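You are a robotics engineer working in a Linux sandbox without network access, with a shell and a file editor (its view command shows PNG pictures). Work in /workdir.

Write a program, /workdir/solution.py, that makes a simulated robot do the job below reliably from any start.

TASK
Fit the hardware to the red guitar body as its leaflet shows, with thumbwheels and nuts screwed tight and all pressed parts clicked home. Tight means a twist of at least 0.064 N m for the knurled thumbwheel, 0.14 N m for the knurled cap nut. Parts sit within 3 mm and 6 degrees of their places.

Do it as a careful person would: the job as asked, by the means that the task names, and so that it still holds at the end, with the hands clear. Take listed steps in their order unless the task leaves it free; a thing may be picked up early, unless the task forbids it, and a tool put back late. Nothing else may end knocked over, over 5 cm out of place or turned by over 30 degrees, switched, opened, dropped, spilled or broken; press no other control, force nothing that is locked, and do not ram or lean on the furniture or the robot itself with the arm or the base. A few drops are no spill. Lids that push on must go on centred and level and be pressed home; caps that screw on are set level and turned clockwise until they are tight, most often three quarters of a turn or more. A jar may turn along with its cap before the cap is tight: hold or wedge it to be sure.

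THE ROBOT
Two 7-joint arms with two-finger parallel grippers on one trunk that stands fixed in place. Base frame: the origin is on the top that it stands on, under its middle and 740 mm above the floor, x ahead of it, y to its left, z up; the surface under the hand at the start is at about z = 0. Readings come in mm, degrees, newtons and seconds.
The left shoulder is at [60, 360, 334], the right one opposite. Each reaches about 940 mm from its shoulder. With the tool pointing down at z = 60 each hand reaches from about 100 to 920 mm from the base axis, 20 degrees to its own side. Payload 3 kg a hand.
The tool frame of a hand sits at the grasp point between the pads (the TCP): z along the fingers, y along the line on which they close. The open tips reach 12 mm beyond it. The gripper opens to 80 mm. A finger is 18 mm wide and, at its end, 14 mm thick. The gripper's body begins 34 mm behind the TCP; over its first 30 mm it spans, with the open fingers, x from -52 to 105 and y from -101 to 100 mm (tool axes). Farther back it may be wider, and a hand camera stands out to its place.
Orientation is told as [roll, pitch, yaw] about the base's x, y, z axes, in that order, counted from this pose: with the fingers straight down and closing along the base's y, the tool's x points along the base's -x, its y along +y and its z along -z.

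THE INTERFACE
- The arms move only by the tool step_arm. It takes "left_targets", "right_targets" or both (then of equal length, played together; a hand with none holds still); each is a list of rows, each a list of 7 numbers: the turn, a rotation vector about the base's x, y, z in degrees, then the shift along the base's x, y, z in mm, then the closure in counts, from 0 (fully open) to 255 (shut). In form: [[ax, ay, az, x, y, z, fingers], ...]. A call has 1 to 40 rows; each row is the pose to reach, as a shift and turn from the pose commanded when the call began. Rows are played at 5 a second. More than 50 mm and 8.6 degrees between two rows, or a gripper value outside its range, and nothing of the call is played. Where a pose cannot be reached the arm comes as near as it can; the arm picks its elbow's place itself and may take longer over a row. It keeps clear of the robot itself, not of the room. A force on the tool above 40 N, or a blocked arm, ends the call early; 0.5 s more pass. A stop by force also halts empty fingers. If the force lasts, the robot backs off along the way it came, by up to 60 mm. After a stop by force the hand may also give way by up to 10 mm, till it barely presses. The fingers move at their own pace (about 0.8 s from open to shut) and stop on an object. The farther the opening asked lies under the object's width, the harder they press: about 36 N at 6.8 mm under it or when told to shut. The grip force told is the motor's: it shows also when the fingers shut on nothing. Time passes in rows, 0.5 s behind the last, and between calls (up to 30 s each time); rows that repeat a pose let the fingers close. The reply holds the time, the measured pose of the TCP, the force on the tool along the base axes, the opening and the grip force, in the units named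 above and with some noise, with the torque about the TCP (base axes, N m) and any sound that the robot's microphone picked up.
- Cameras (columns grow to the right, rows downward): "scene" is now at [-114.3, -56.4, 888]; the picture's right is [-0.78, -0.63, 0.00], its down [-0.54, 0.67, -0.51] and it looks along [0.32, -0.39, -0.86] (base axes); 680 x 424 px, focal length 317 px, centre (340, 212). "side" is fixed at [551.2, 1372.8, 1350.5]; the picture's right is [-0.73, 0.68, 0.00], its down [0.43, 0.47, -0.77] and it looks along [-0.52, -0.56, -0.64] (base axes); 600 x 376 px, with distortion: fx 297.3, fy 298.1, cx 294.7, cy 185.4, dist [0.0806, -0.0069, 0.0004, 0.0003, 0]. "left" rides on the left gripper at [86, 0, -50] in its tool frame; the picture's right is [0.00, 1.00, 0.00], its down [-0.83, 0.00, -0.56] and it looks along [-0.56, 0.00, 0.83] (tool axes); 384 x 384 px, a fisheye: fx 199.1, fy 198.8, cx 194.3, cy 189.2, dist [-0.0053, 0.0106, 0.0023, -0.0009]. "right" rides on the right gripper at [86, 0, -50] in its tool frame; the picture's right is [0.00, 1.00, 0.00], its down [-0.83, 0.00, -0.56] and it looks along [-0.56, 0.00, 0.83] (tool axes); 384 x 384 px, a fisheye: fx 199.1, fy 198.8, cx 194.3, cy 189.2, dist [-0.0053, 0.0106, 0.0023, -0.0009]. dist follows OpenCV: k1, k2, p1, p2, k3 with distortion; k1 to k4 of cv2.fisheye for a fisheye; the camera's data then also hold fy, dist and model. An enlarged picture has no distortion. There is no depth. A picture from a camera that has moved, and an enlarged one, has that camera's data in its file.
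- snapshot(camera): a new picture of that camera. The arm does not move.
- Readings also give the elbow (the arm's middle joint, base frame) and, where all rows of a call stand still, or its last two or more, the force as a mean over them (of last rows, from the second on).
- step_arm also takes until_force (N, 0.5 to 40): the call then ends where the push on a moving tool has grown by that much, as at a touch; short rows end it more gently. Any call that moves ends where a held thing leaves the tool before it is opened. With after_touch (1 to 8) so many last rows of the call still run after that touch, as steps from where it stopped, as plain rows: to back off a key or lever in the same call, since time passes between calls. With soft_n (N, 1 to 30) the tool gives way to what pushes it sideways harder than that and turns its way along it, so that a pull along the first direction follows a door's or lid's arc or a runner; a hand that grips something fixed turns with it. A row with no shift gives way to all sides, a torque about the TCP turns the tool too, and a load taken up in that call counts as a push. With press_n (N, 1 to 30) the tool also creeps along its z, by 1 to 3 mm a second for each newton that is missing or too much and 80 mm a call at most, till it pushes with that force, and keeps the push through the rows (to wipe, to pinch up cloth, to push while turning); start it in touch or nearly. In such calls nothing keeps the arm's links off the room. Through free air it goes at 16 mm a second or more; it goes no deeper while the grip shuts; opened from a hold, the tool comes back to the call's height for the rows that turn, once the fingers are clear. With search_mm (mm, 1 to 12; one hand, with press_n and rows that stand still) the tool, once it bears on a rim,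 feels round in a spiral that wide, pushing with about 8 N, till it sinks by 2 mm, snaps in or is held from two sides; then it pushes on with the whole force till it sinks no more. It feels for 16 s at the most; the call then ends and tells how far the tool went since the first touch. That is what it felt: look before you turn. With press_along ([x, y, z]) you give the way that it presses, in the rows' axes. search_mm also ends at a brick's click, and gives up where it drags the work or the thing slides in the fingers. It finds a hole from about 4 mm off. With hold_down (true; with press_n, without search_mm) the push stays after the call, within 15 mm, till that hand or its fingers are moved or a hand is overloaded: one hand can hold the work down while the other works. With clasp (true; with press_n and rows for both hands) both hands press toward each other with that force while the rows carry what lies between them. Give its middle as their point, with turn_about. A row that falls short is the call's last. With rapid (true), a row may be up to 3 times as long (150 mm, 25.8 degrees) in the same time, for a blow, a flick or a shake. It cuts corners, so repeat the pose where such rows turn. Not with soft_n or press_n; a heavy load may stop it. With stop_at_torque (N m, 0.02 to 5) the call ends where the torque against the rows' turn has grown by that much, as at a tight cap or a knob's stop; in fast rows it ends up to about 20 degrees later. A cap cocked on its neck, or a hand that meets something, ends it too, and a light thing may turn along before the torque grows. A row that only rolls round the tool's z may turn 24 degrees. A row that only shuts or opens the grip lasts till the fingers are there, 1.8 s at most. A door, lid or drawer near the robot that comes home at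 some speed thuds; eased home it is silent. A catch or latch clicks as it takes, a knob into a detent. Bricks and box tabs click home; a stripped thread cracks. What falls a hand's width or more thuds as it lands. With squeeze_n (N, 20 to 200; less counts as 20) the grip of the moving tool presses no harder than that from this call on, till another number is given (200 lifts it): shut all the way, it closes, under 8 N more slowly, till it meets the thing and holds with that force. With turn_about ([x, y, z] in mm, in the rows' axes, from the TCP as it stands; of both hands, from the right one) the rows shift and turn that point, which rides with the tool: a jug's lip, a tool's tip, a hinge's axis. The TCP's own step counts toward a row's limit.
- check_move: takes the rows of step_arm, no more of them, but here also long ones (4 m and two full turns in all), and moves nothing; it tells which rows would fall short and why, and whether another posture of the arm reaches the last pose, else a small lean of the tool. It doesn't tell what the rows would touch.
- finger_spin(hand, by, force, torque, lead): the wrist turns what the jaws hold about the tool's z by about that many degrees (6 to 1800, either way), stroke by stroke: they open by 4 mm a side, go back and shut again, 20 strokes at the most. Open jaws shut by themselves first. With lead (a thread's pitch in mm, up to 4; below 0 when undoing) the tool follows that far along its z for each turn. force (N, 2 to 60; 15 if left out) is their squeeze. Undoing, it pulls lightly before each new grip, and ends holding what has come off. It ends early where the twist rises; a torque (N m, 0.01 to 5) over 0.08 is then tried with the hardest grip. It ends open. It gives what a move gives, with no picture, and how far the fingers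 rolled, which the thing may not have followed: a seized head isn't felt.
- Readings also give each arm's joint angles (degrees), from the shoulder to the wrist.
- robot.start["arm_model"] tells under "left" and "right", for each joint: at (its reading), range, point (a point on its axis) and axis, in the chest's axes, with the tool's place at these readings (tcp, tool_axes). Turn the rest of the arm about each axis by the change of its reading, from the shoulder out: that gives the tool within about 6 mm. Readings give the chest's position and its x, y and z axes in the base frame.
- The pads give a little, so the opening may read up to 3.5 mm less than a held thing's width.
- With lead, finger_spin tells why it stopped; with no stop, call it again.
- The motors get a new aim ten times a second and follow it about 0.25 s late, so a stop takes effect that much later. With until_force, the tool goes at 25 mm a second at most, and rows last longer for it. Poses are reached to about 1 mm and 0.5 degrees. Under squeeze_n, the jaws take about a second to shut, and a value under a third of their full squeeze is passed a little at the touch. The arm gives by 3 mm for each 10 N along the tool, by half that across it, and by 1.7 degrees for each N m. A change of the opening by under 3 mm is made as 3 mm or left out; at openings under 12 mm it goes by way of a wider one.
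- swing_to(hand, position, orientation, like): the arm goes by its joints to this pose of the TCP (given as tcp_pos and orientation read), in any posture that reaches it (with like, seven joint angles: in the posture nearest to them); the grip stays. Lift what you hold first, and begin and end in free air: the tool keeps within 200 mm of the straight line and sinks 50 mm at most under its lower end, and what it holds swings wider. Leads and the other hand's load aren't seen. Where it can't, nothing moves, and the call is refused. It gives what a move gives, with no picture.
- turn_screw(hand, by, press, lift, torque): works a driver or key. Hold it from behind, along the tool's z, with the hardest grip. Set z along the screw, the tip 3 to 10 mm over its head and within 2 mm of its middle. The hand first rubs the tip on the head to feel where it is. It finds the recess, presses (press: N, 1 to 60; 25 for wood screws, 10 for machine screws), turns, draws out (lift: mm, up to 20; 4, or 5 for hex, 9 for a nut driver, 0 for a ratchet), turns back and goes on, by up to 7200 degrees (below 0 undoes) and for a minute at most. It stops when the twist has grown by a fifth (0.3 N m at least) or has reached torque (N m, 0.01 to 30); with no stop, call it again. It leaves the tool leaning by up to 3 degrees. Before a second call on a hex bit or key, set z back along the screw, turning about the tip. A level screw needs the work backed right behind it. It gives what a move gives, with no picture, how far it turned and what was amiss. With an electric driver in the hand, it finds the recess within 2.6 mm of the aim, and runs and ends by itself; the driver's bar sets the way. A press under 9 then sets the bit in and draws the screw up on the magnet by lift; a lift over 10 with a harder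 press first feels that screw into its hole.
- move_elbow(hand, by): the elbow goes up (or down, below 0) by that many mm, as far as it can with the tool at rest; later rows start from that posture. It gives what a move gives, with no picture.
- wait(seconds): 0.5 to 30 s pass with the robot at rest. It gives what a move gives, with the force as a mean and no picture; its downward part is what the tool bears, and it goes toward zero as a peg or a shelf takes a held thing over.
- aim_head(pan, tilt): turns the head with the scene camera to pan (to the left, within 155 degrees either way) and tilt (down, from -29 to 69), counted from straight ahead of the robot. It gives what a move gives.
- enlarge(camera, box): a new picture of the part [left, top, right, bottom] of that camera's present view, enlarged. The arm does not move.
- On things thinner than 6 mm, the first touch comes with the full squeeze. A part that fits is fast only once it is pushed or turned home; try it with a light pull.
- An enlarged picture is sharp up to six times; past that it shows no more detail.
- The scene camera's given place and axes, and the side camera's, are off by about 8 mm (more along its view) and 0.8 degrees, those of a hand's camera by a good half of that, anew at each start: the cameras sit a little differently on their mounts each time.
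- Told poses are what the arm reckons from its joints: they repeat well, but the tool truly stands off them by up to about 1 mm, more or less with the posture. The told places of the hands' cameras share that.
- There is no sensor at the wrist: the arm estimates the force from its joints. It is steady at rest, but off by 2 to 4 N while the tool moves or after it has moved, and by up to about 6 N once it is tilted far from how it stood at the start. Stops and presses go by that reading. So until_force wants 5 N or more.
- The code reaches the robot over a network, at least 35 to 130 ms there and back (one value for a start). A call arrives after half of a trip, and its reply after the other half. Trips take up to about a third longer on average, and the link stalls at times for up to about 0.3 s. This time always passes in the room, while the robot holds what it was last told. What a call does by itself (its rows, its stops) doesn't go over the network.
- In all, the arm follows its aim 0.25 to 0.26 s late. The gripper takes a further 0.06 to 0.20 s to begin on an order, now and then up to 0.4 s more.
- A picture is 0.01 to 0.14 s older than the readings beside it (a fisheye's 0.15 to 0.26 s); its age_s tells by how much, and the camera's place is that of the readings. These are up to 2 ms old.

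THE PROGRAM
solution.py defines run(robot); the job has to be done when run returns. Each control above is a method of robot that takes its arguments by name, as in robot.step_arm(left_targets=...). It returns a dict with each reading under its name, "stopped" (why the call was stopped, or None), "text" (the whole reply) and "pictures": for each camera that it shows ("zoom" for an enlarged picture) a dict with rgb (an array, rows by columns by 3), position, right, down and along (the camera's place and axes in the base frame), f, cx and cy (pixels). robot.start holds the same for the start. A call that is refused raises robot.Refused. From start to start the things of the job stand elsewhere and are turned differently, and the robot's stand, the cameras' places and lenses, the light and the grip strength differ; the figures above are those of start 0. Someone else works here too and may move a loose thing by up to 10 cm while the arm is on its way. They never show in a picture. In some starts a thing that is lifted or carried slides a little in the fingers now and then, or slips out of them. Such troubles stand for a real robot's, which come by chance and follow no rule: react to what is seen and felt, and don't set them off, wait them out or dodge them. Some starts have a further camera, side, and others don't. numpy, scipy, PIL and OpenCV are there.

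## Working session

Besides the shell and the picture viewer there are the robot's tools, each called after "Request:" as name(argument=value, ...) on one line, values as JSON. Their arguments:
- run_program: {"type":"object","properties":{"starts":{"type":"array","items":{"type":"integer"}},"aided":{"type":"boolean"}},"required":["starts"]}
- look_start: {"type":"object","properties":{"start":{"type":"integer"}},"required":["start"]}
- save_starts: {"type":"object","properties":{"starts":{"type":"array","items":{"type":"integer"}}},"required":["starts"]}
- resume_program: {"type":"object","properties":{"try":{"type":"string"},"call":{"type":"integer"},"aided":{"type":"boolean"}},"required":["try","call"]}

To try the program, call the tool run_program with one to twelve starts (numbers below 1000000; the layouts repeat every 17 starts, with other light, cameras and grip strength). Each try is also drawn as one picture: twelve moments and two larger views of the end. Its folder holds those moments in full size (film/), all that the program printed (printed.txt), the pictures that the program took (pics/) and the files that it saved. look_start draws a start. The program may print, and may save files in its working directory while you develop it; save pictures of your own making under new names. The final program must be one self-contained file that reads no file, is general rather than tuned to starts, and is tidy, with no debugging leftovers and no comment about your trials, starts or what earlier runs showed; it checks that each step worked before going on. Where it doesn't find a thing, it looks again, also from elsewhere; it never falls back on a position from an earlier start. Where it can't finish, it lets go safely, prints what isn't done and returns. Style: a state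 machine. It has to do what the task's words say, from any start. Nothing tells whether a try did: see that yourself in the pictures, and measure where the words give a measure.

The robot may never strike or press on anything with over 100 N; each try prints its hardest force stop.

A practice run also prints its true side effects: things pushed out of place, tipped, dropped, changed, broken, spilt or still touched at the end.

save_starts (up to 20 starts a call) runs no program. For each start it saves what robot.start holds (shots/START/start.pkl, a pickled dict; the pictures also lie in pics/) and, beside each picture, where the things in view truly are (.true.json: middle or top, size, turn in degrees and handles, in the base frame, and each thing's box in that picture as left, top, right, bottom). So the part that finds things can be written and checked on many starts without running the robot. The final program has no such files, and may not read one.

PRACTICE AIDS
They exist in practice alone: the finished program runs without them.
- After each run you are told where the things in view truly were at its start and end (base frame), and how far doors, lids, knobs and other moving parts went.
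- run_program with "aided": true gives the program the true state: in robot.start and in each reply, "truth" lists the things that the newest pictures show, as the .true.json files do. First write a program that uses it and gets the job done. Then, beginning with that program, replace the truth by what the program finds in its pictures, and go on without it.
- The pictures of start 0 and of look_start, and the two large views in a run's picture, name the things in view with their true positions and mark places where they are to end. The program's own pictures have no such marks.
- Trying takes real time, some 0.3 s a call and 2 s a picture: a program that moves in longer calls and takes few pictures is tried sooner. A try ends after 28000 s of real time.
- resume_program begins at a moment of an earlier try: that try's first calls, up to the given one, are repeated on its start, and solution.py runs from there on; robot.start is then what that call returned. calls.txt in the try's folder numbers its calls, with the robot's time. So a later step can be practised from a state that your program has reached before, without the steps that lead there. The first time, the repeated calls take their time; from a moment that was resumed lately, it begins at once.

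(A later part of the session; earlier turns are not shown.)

```bash
cd /workdir && wc -l src/*.py && cat solution.py
```

```text
    78 src/00_head.py
    98 src/10_kin.py
   195 src/20_shape.py
   269 src/25_parts.py
   121 src/30_room.py
   238 src/40_view.py
   187 src/45_search.py
   316 src/50_arm.py
   395 src/60_grasp.py
   677 src/70_job.py
  2574 total
import sys; sys.path.insert(0,'/workdir/dev')
from harness import *
Job.PATIENCE=14
ALL=[KNOB,JACK,TAILPIECE,BATTERY,RING,SWITCH_CAP,PANEL,CAP_NUT,SWITCH,BRIDGE,BLACK_PICKUP,PICKGUARD,THUMBWHEEL,GOLD_PICKUP]
ORDER=[308,309,311,313,314,316,317,319,320,310,312,322]
def run(robot):
    k=ORDER.index(N); drops=[ALL[(5*k+j)%14] for j in range(12)]
    only=lambda p: False; prepare=None; seats=0
    if N==310:
        def prepare(job):
            f=job.survey
            def survey():
                r=f()
                for s in job.seats[:9]: s.done=True
                return r
            job.survey=survey
        seats=10
    if N==312: only=lambda p: p.kind is CAP_NUT
    if N==322: only=lambda p: p.kind is KNOB
    main(robot,limit=1500,drops=drops,only=only,prepare=prepare,seats=seats)
```

```bash
cd /workdir && cat src/00_head.py src/10_kin.py src/20_shape.py
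```

```text
"""Fits the hardware to the red guitar body in the order of its leaflet.

Lengths are in mm and angles in degrees. Poses are 4 x 4 matrices in the robot's base frame.
"""
import copy
import itertools
from collections import Counter
from dataclasses import dataclass, field, replace
from enum import Enum
from functools import cache, cached_property

import cv2
import numpy as np
from scipy.optimize import least_squares
from scipy.spatial.transform import Rotation

UP = np.array([0.0, 0.0, 1.0])
FINGERS_DOWN = np.diag([-1.0, 1.0, -1.0, 1.0])


class Setback(Exception):
    """A step did not work; the state machine decides how to go on."""


def pose(x=0.0, y=0.0, z=0.0, yaw=0.0, pitch=0.0, roll=0.0):
    angles = np.radians((yaw, pitch, roll))
    (a, c, e), (b, d, f) = np.cos(angles).tolist(), np.sin(angles).tolist()
    return np.array([[a * c, a * d * f - b * e, a * d * e + b * f, x], [b * c, b * d * f + a * e, b * d * e - a * f, y],
                     [-d, c * f, c * e, z], [0, 0, 0, 1]])


def twist(v):
    """The pose given by a shift and a rotation vector."""
    T = np.eye(4)
    T[:3, :3] = cv2.Rodrigues(np.radians(np.asarray(v[3:], float)))[0]
    T[:3, 3] = v[:3]
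    return T


def inverse(T):
    return np.linalg.inv(T)


def carry(T, points):
    """Points of a frame, seen from outside it; T may be a stack of poses."""
    return points @ np.swapaxes(T[..., :3, :3], -1, -2) + (T[..., None, :3, 3] if T.ndim > 2 else T[:3, 3])


def raised(T, height):
    return pose(z=height) @ T


def heading(T):
    return np.degrees(np.arctan2(T[1, 0], T[0, 0]))


def lean(T):
    return np.degrees(np.arccos(np.clip(T[2, 2], -1, 1)))


def turn_between(A, B):
    return Rotation.from_matrix(B[:3, :3] @ A[:3, :3].T).as_rotvec(degrees=True)


def apart(A, B):
    return np.linalg.norm(A[:2, 3] - B[:2, 3])


def encloses(outline, T):
    return cv2.pointPolygonTest(np.float32(outline[:, :2]), tuple(T[:2, 3]), False) > 0


def unit(v):
    return v / np.maximum(np.linalg.norm(v, axis=-1, keepdims=True), 1e-9)


def dot(a, b):
    return (a * b).sum(-1)


# ---------------------------------------------------------------------------------- kinematics

class Kinematics:
    """One arm as a chain of links; joint angles are given as the robot reads them."""

    LINKS = ((0, 0, 0), (0, 0, -90), (0, 316, 90), (82.5, 0, 90), (-82.5, 384, -90), (0, 0, 90), (88, 0, 90))
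    TOOL = pose(z=207, yaw=135)
    SIGNS = {"right": (1, 1, 1, -1, 1, -1, 1), "left": (-1, 1, -1, -1, -1, -1, -1)}
    OFFSET = np.array((0, 0, 0, 0, 0, 180, 45))
    # Balls that cover the arm: link, centre in that link's frame, radius.
    BALLS = np.array([
        (0, 0, 0, -284, 85), (0, -70, 0, -284, 85), (0, 0, 0, -214, 70), (1, 0, 0, -164, 60), (1, 0, -20, -104, 60),
        (1, 0, -55, -44, 60), (1, 0, -72, 0, 62), (2, 0, 0, 72, 62), (2, 0, 0, 0, 60), (2, 0, -51, 50, 60),
        (2, 0, -106, 20, 60), (2, 0, -166, 0, 60), (3, 0, 0, -90, 60), (3, 40, 25, -45, 60), (3, 82, 55, 0, 62),
        (4, 0, 0, 55, 62), (4, 0, 0, 0, 60), (4, -42, 45, 25, 60), (4, -82, 90, 0, 60), (5, 0, 0, -234, 58),
        (5, 0, 30, -184, 50), (5, 0, 75, -134, 35), (5, 0, 85, -79, 38), (5, 0, 80, 0, 55), (5, 0, 35, 0, 52),
        (6, 0, 0, 5, 52), (6, 44, 14, 0, 52), (6, 88, 39, 0, 50), (6, 88, -11, 0, 50), (7, 0, 0, 76, 46)], float)

    def __init__(self, start, side):
        model = start["arm_model"][side]
        chest = np.eye(4)
        chest[:3, :3], chest[:3, 3] = np.transpose(start["chest axes"]), start["chest position"]
        self.shoulder = chest @ pose(*model["point"][0])
        self.low, self.high = np.transpose(model["range"])
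        self.sign = np.array(self.SIGNS[side])
        self.links = [pose(roll=roll) @ pose(x=a, z=d) for a, d, roll in self.LINKS]

    def frames(self, q):
        """The frames of the foot, the seven links and the tool for each row of joint angles."""
        angle = np.radians(np.atleast_2d(q) * self.sign + self.OFFSET)
        turns = np.tile(np.eye(4), (*angle.shape, 1, 1))
        turns[..., 0, 0] = turns[..., 1, 1] = np.cos(angle)
        turns[..., 1, 0], turns[..., 0, 1] = np.sin(angle), -np.sin(angle)
        chain = [np.tile(self.shoulder, (len(angle), 1, 1))]
        for joint, link in enumerate(self.links):
            chain.append(chain[-1] @ link @ turns[:, joint])
        return np.stack(chain + [chain[-1] @ self.TOOL], 1)

    def balls(self, frames):
        T = frames[:, self.BALLS[:, 0].astype(int)]
        return np.einsum("nkij,kj->nki", T[..., :3, :3], self.BALLS[:, 1:4]) + T[..., :3, 3]

    def room_to_limits(self, q):
        return np.minimum(q - self.low, self.high - q).min(-1)

    def reach(self, tools):
        """Roughly how far each of a stack of tool poses lies within the arm's reach, both near and far."""
        to_shoulder = self.shoulder[:3, 3] - (tools @ inverse(self.TOOL))[:, :3, 3]
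        square = dot(to_shoulder, to_shoulder) + 88 ** 2
        across = np.linalg.norm(np.cross(to_shoulder, tools[:, :3, 2]), axis=1)
        beside = np.linalg.norm(to_shoulder[:, :2], axis=1) - np.interp(to_shoulder[:, 2], (40, 110), (272, 200))
        return np.min([708 - np.sqrt(square - 176 * across), np.sqrt(square - 140 * across) - 205, beside / 4], 0)

    def postures(self, T, step=2.0):
        """All postures that reach a tool pose, sampled along the last joint."""
        flange = inverse(self.shoulder) @ T @ inverse(self.TOOL)
        x7, y7, z7, origin = flange[:3].T
        last = np.arange(self.low[6], self.high[6], step)
        a7 = np.radians(np.tile(last, 4) * self.sign[6] + self.OFFSET[6])[:, None]
        wrist_way, shoulder_way = np.repeat([[1, 1, -1, -1], [1, -1, 1, -1]], len(last), 1)
        x6, z6 = np.cos(a7) * x7 - np.sin(a7) * y7, np.sin(a7) * x7 + np.cos(a7) * y7
        back = 88 * x6 - origin
        upper, fore = np.hypot(316, 82.5), np.hypot(384, 82.5)
        with np.errstate(invalid="ignore"):
            inner = np.arccos((upper ** 2 + fore ** 2 - dot(back, back)) / (2 * upper * fore))
            a4 = inner - np.pi - np.arctan(82.5 / 316) - np.arctan(82.5 / 384)
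            c, s = np.cos(a4)[:, None], np.sin(a4)[:, None]
            across, along = 82.5 - 82.5 * c - 316 * s, 82.5 * s - 316 * c - 384
            u, v = dot(back, x6), -back @ z7
            a6 = np.arctan2(u, v) + wrist_way * np.arccos(along[:, 0] / np.hypot(u, v))
            z5 = np.sin(a6)[:, None] * x6 - np.cos(a6)[:, None] * z7
            x5 = np.cos(a6)[:, None] * x6 + np.sin(a6)[:, None] * z7
            x4 = (back - along * z5) / across
            a5 = np.arctan2(-dot(x5, np.cross(x4, z5)), dot(x5, x4))
            x3, z3 = c * x4 - s * z5, s * x4 + c * z5
            a2 = shoulder_way * np.arccos(np.clip(z3[:, 2], -1, 1))
            a1 = np.arctan2(shoulder_way * z3[:, 1], shoulder_way * z3[:, 0])
            x2 = np.c_[np.cos(a1) * np.cos(a2), np.sin(a1) * np.cos(a2), -np.sin(a2)]
            a3 = np.arctan2(x3[:, 1] * np.cos(a1) - x3[:, 0] * np.sin(a1), dot(x3, x2))
            q = (np.degrees(np.c_[a1, a2, a3, a4, a5, a6, a7]) - self.OFFSET) * self.sign
            middle = (self.low + self.high) / 2
            q = (q - middle + 180) % 360 - 180 + middle
            return q[self.room_to_limits(q) > 2]

    def follow(self, q, T, rounds=6):
        """The postures that the arm comes to when it moves its tool to T by the least joint travel."""
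        q = np.array(q, float)
        for _ in range(rounds):
            frames = self.frames(q)
            tool, axes = frames[:, -1], frames[:, 1:8, :3, 2] * self.sign[:, None]
            miss = np.c_[(T[:3, 3] - tool[:, :3, 3]) / 200,
                         Rotation.from_matrix(T[:3, :3] @ np.swapaxes(tool[:, :3, :3], 1, 2)).as_rotvec()]
            J = np.concatenate([np.cross(axes, tool[:, None, :3, 3] - frames[:, 1:8, :3, 3]) / 200, axes], 2)
            step = (J @ np.linalg.solve(np.swapaxes(J, 1, 2) @ J + 1e-4 * np.eye(6), miss[..., None]))[..., 0]
            q += np.degrees(step * np.minimum(1, 0.2 / np.abs(step).max(1, keepdims=True).clip(1e-9)))
        return q, np.linalg.norm(miss, axis=1) * 200 < 1


# ---------------------------------------------------------------------------------- shapes

@dataclass
class Block:
    """An upright prism over a rectangle with rounded corners. With foot == top it is a flat outline."""
    x: float
    y: float
    length: float
    width: float
    corner: float
    foot: float
    top: float

    def outline(self, spacing=2.0):
        """Points round the block and their outward normals."""
        a, b, r = self.length / 2 - self.corner, self.width / 2 - self.corner, self.corner
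        points, normals = [], []
        for quarter in range(4):
            turn = pose(yaw=90 * quarter)[:2, :2]
            count = max(0, int(2 * b / spacing))
            side = np.c_[np.full(count, a + r), (2 * (np.arange(count) + 0.5) / max(count, 1) - 1) * b]
            steps = max(3, int(np.pi * r / 2 / spacing)) if r else 0
            angle = (np.arange(steps) + 0.5) * np.pi / 2 / max(steps, 1)
            arc = np.c_[np.cos(angle), np.sin(angle)]
            points.append(np.r_[side, arc * r + (a, b)] @ turn.T)
            normals.append(np.r_[np.tile((1, 0), (count, 1)), arc] @ turn.T)
            a, b = b, a
        return np.vstack(points) + (self.x, self.y), np.vstack(normals)

    def distance(self, points):
        """Distance from the outline, seen from above; below zero inside it."""
        dx = np.abs(points[..., 0] - self.x) - (self.length / 2 - self.corner)
        dy = np.abs(points[..., 1] - self.y) - (self.width / 2 - self.corner)
        return np.hypot(np.maximum(dx, 0), np.maximum(dy, 0)) + np.minimum(np.maximum(dx, dy), 0) - self.corner

    def tangent_points(self, eye):
        """Where the block's upright sides turn away from an eye."""
        rim, _ = self.outline(0.4)
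        middle = np.array([self.x, self.y]) - eye[:2]
        if self.distance(eye) < 20:
            return []
        sideways = unit(rim - eye[:2]) @ (middle[::-1] * (-1, 1))
        return rim[[sideways.argmin(), sideways.argmax()]]

    def holds(self, points):
        return (self.distance(points) < -0.2) & (points[..., 2] > self.foot) & (points[..., 2] < self.top - 0.2)


@dataclass
class Plate(Block):
    """A block with a free outline, given counterclockwise."""
    corners: tuple = ()

    def outline(self, spacing=2.0):
        points, tangents = spaced(self.corners, spacing)
        return points, tangents[:, ::-1] * (1, -1)


def spaced(corners, spacing):
    """Points along a closed line through the corners, and the line's directions there."""
    points, tangents = [], []
    for a, b in zip(corners, np.roll(corners, -1, 0)):
        count = max(1, round(np.linalg.norm(b - a) / spacing))
        points.append(a + (np.arange(count)[:, None] + 0.5) / count * (b - a))
        tangents.append(np.tile(unit(b - a), (count, 1)))
    return np.vstack(points), np.vstack(tangents)


def disc(x, y, diameter, foot, top=None):
    return Block(x, y, diameter, diameter, diameter / 2, foot, foot if top is None else top)


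def patch(x, y, length, width, z):
    return Block(x, y, length, width, 0, z, z)


def at_height(points, z):
    return np.c_[points, np.full(len(points), float(z))]


def box_skin(low, high, spacing):
    """Points on the faces of a box."""
    axes = [np.linspace(a, b, int(np.ceil((b - a) / spacing)) + 1) for a, b in zip(low, high)]
    points = np.stack(np.meshgrid(*axes), -1).reshape(-1, 3)
    return points[((points == low) | (points == high)).any(1)]


def hand_boxes(gap):
    """The gripper's body, its camera and, last, its fingers, as boxes in the tool frame."""
    boxes = [((-14, -93, -40), (14, 93, -34)), ((-20, -102, -160), (20, 102, -40)), ((-32, -45, -115), (32, 45, -75)),
             ((-52, -18, -90), (-20, 18, -45)), ((20, -14, -100), (105, 14, -58)), ((72, -14, -85), (95, 14, -48.7))]
    for half_width, inner, outer, back, front in ((9, 0, 14.5, -6, 12), (9, 8, 20, -14, -6), (10, 10, 27, -34, -14)):
        boxes.append(((-half_width, gap / 2 + inner, back), (half_width, gap / 2 + outer, front)))
        boxes.append(((-half_width, -gap / 2 - outer, back), (half_width, -gap / 2 - inner, front)))
    return np.array(boxes, float)


@cache
def hand_skin():
    """Points on one shut finger, and on those faces of the hand and the wrist that may meet something."""
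    boxes = hand_boxes(0)
    body = [box_skin(np.maximum(low, (-200, -200, high[2] - 25)), high, 13) for low, high in boxes[:-6]]
    wrist = [at_height(disc(0, 0, 100, 0).outline(15)[0], z) for z in (-110, -160, -210)]
    return np.vstack([box_skin(low, high, 6.1) for low, high in boxes[-6::2]]), np.vstack(body + wrist)


@dataclass
class Shape:
    """A rigid thing: solid blocks, and marks (holes, dots) on them. Its origin lies under its middle."""
    blocks: list
    marks: list = field(default_factory=list)

    def __post_init__(self):
        self.outlines = [(block, *block.outline(max(1.0, min(block.length, block.width, 30) / 12)))
                         for block in self.blocks + self.marks]

    @cached_property
    def corners(self):
        """Points on the upper and lower rims of all its blocks and marks."""
        return np.vstack([at_height(rim[::2], z) for block, rim, _ in self.outlines for z in {block.foot, block.top}])

    def hides(self, points, eye):
        rays = points[:, None] + np.geomspace(0.6, 90, 30)[:, None] * unit(eye - points)[:, None]
        return np.any([block.holds(rays).any(1) for block in self.blocks] or [np.zeros(len(points))], 0)

    def edges(self, eye):
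        """Points and tangents of the edges that an eye sees, all in the shape's own frame."""
        points, tangents = [], []
        for block, rim, normals in self.outlines:
            along, facing = at_height(normals[:, ::-1] * (-1, 1), 0), dot(eye[:2] - rim, normals) > 0
            for z in {block.foot, block.top}:
                in_view = facing | (z == block.top < eye[2]) | (z == block.foot > eye[2])
                points.append(at_height(rim[in_view], z))
                tangents.append(along[in_view])
            steep = eye[2] > 0.5 * np.hypot(*eye[:2])
            if block.top - block.foot > 3 and (block.corner > 3 or not steep):
                for spot in block.tangent_points(eye):
                    points.append(np.array([(*spot, z) for z in np.arange(block.foot + 1, block.top - 0.9, 1.2)]))
                    tangents.append(np.tile(UP, (len(points[-1]), 1)))
        points, tangents = np.vstack(points), np.vstack(tangents)
        hidden = self.hides(points, eye)
        return points[~hidden], tangents[~hidden]


class DomedShape(Shape):
    """A round block with a smooth dome on it, which is given by a few rings. The dome shows only in the outline."""

    def __init__(self, block, rings, marks):
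        super().__init__([block], rings + marks)
        self.ends = Shape([], marks + [disc(0, 0, block.width, 0)]).outlines

    def edges(self, eye):
        rays = unit(self.corners - eye)
        flat = rays @ np.linalg.svd(eye[None])[2][1:].T
        hull = self.corners[cv2.convexHull(np.float32(flat), returnPoints=False)[:, 0]]
        points, tangents = spaced(hull, 1.2)
        for mark, rim, normals in self.ends:
            if (eye[2] - mark.top) * (mark.top - 1) > 0:
                shown = (dot(eye[:2] - rim, normals) > 0) | (mark.width < self.blocks[0].width)
                points = np.r_[points, at_height(rim[shown], mark.top)]
                tangents = np.r_[tangents, at_height(normals[shown, ::-1] * (-1, 1), 0)]
        return points, tangents


class TippedShape(Shape):
    """A shape that lies in the pose `lie`. Its edges are the true ones; its only block is a box round it."""

    def __init__(self, box, shape, lie):
        super().__init__([box])
        self.shape, self.lie = shape, lie

    def hides(self, points, eye):
        return self.shape.hides(carry(inverse(self.lie), points), carry(inverse(self.lie), eye))

    def edges(self, eye):
        points, tangents = self.shape.edges(carry(inverse(self.lie), eye))
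        return carry(self.lie, points), tangents @ self.lie[:3, :3].T


@dataclass
class Assembly:
    """Shapes that stand on a common floor, and screens that may hide them, each with its pose."""
    members: list
    screens: list

    def edges(self, eye):
        found = [(T, *shape.edges(carry(inverse(T), eye))) for shape, T in self.members]
        points = np.vstack([carry(T, points) for T, points, _ in found])
        tangents = np.vstack([tangents @ T[:3, :3].T for T, _, tangents in found])
        shown = points[:, 2] > -0.1
        for shape, T in self.members + self.screens:
            shown[shown] = ~shape.hides(carry(inverse(T), points[shown]), carry(inverse(T), eye))
        return points[shown], tangents[shown]
```

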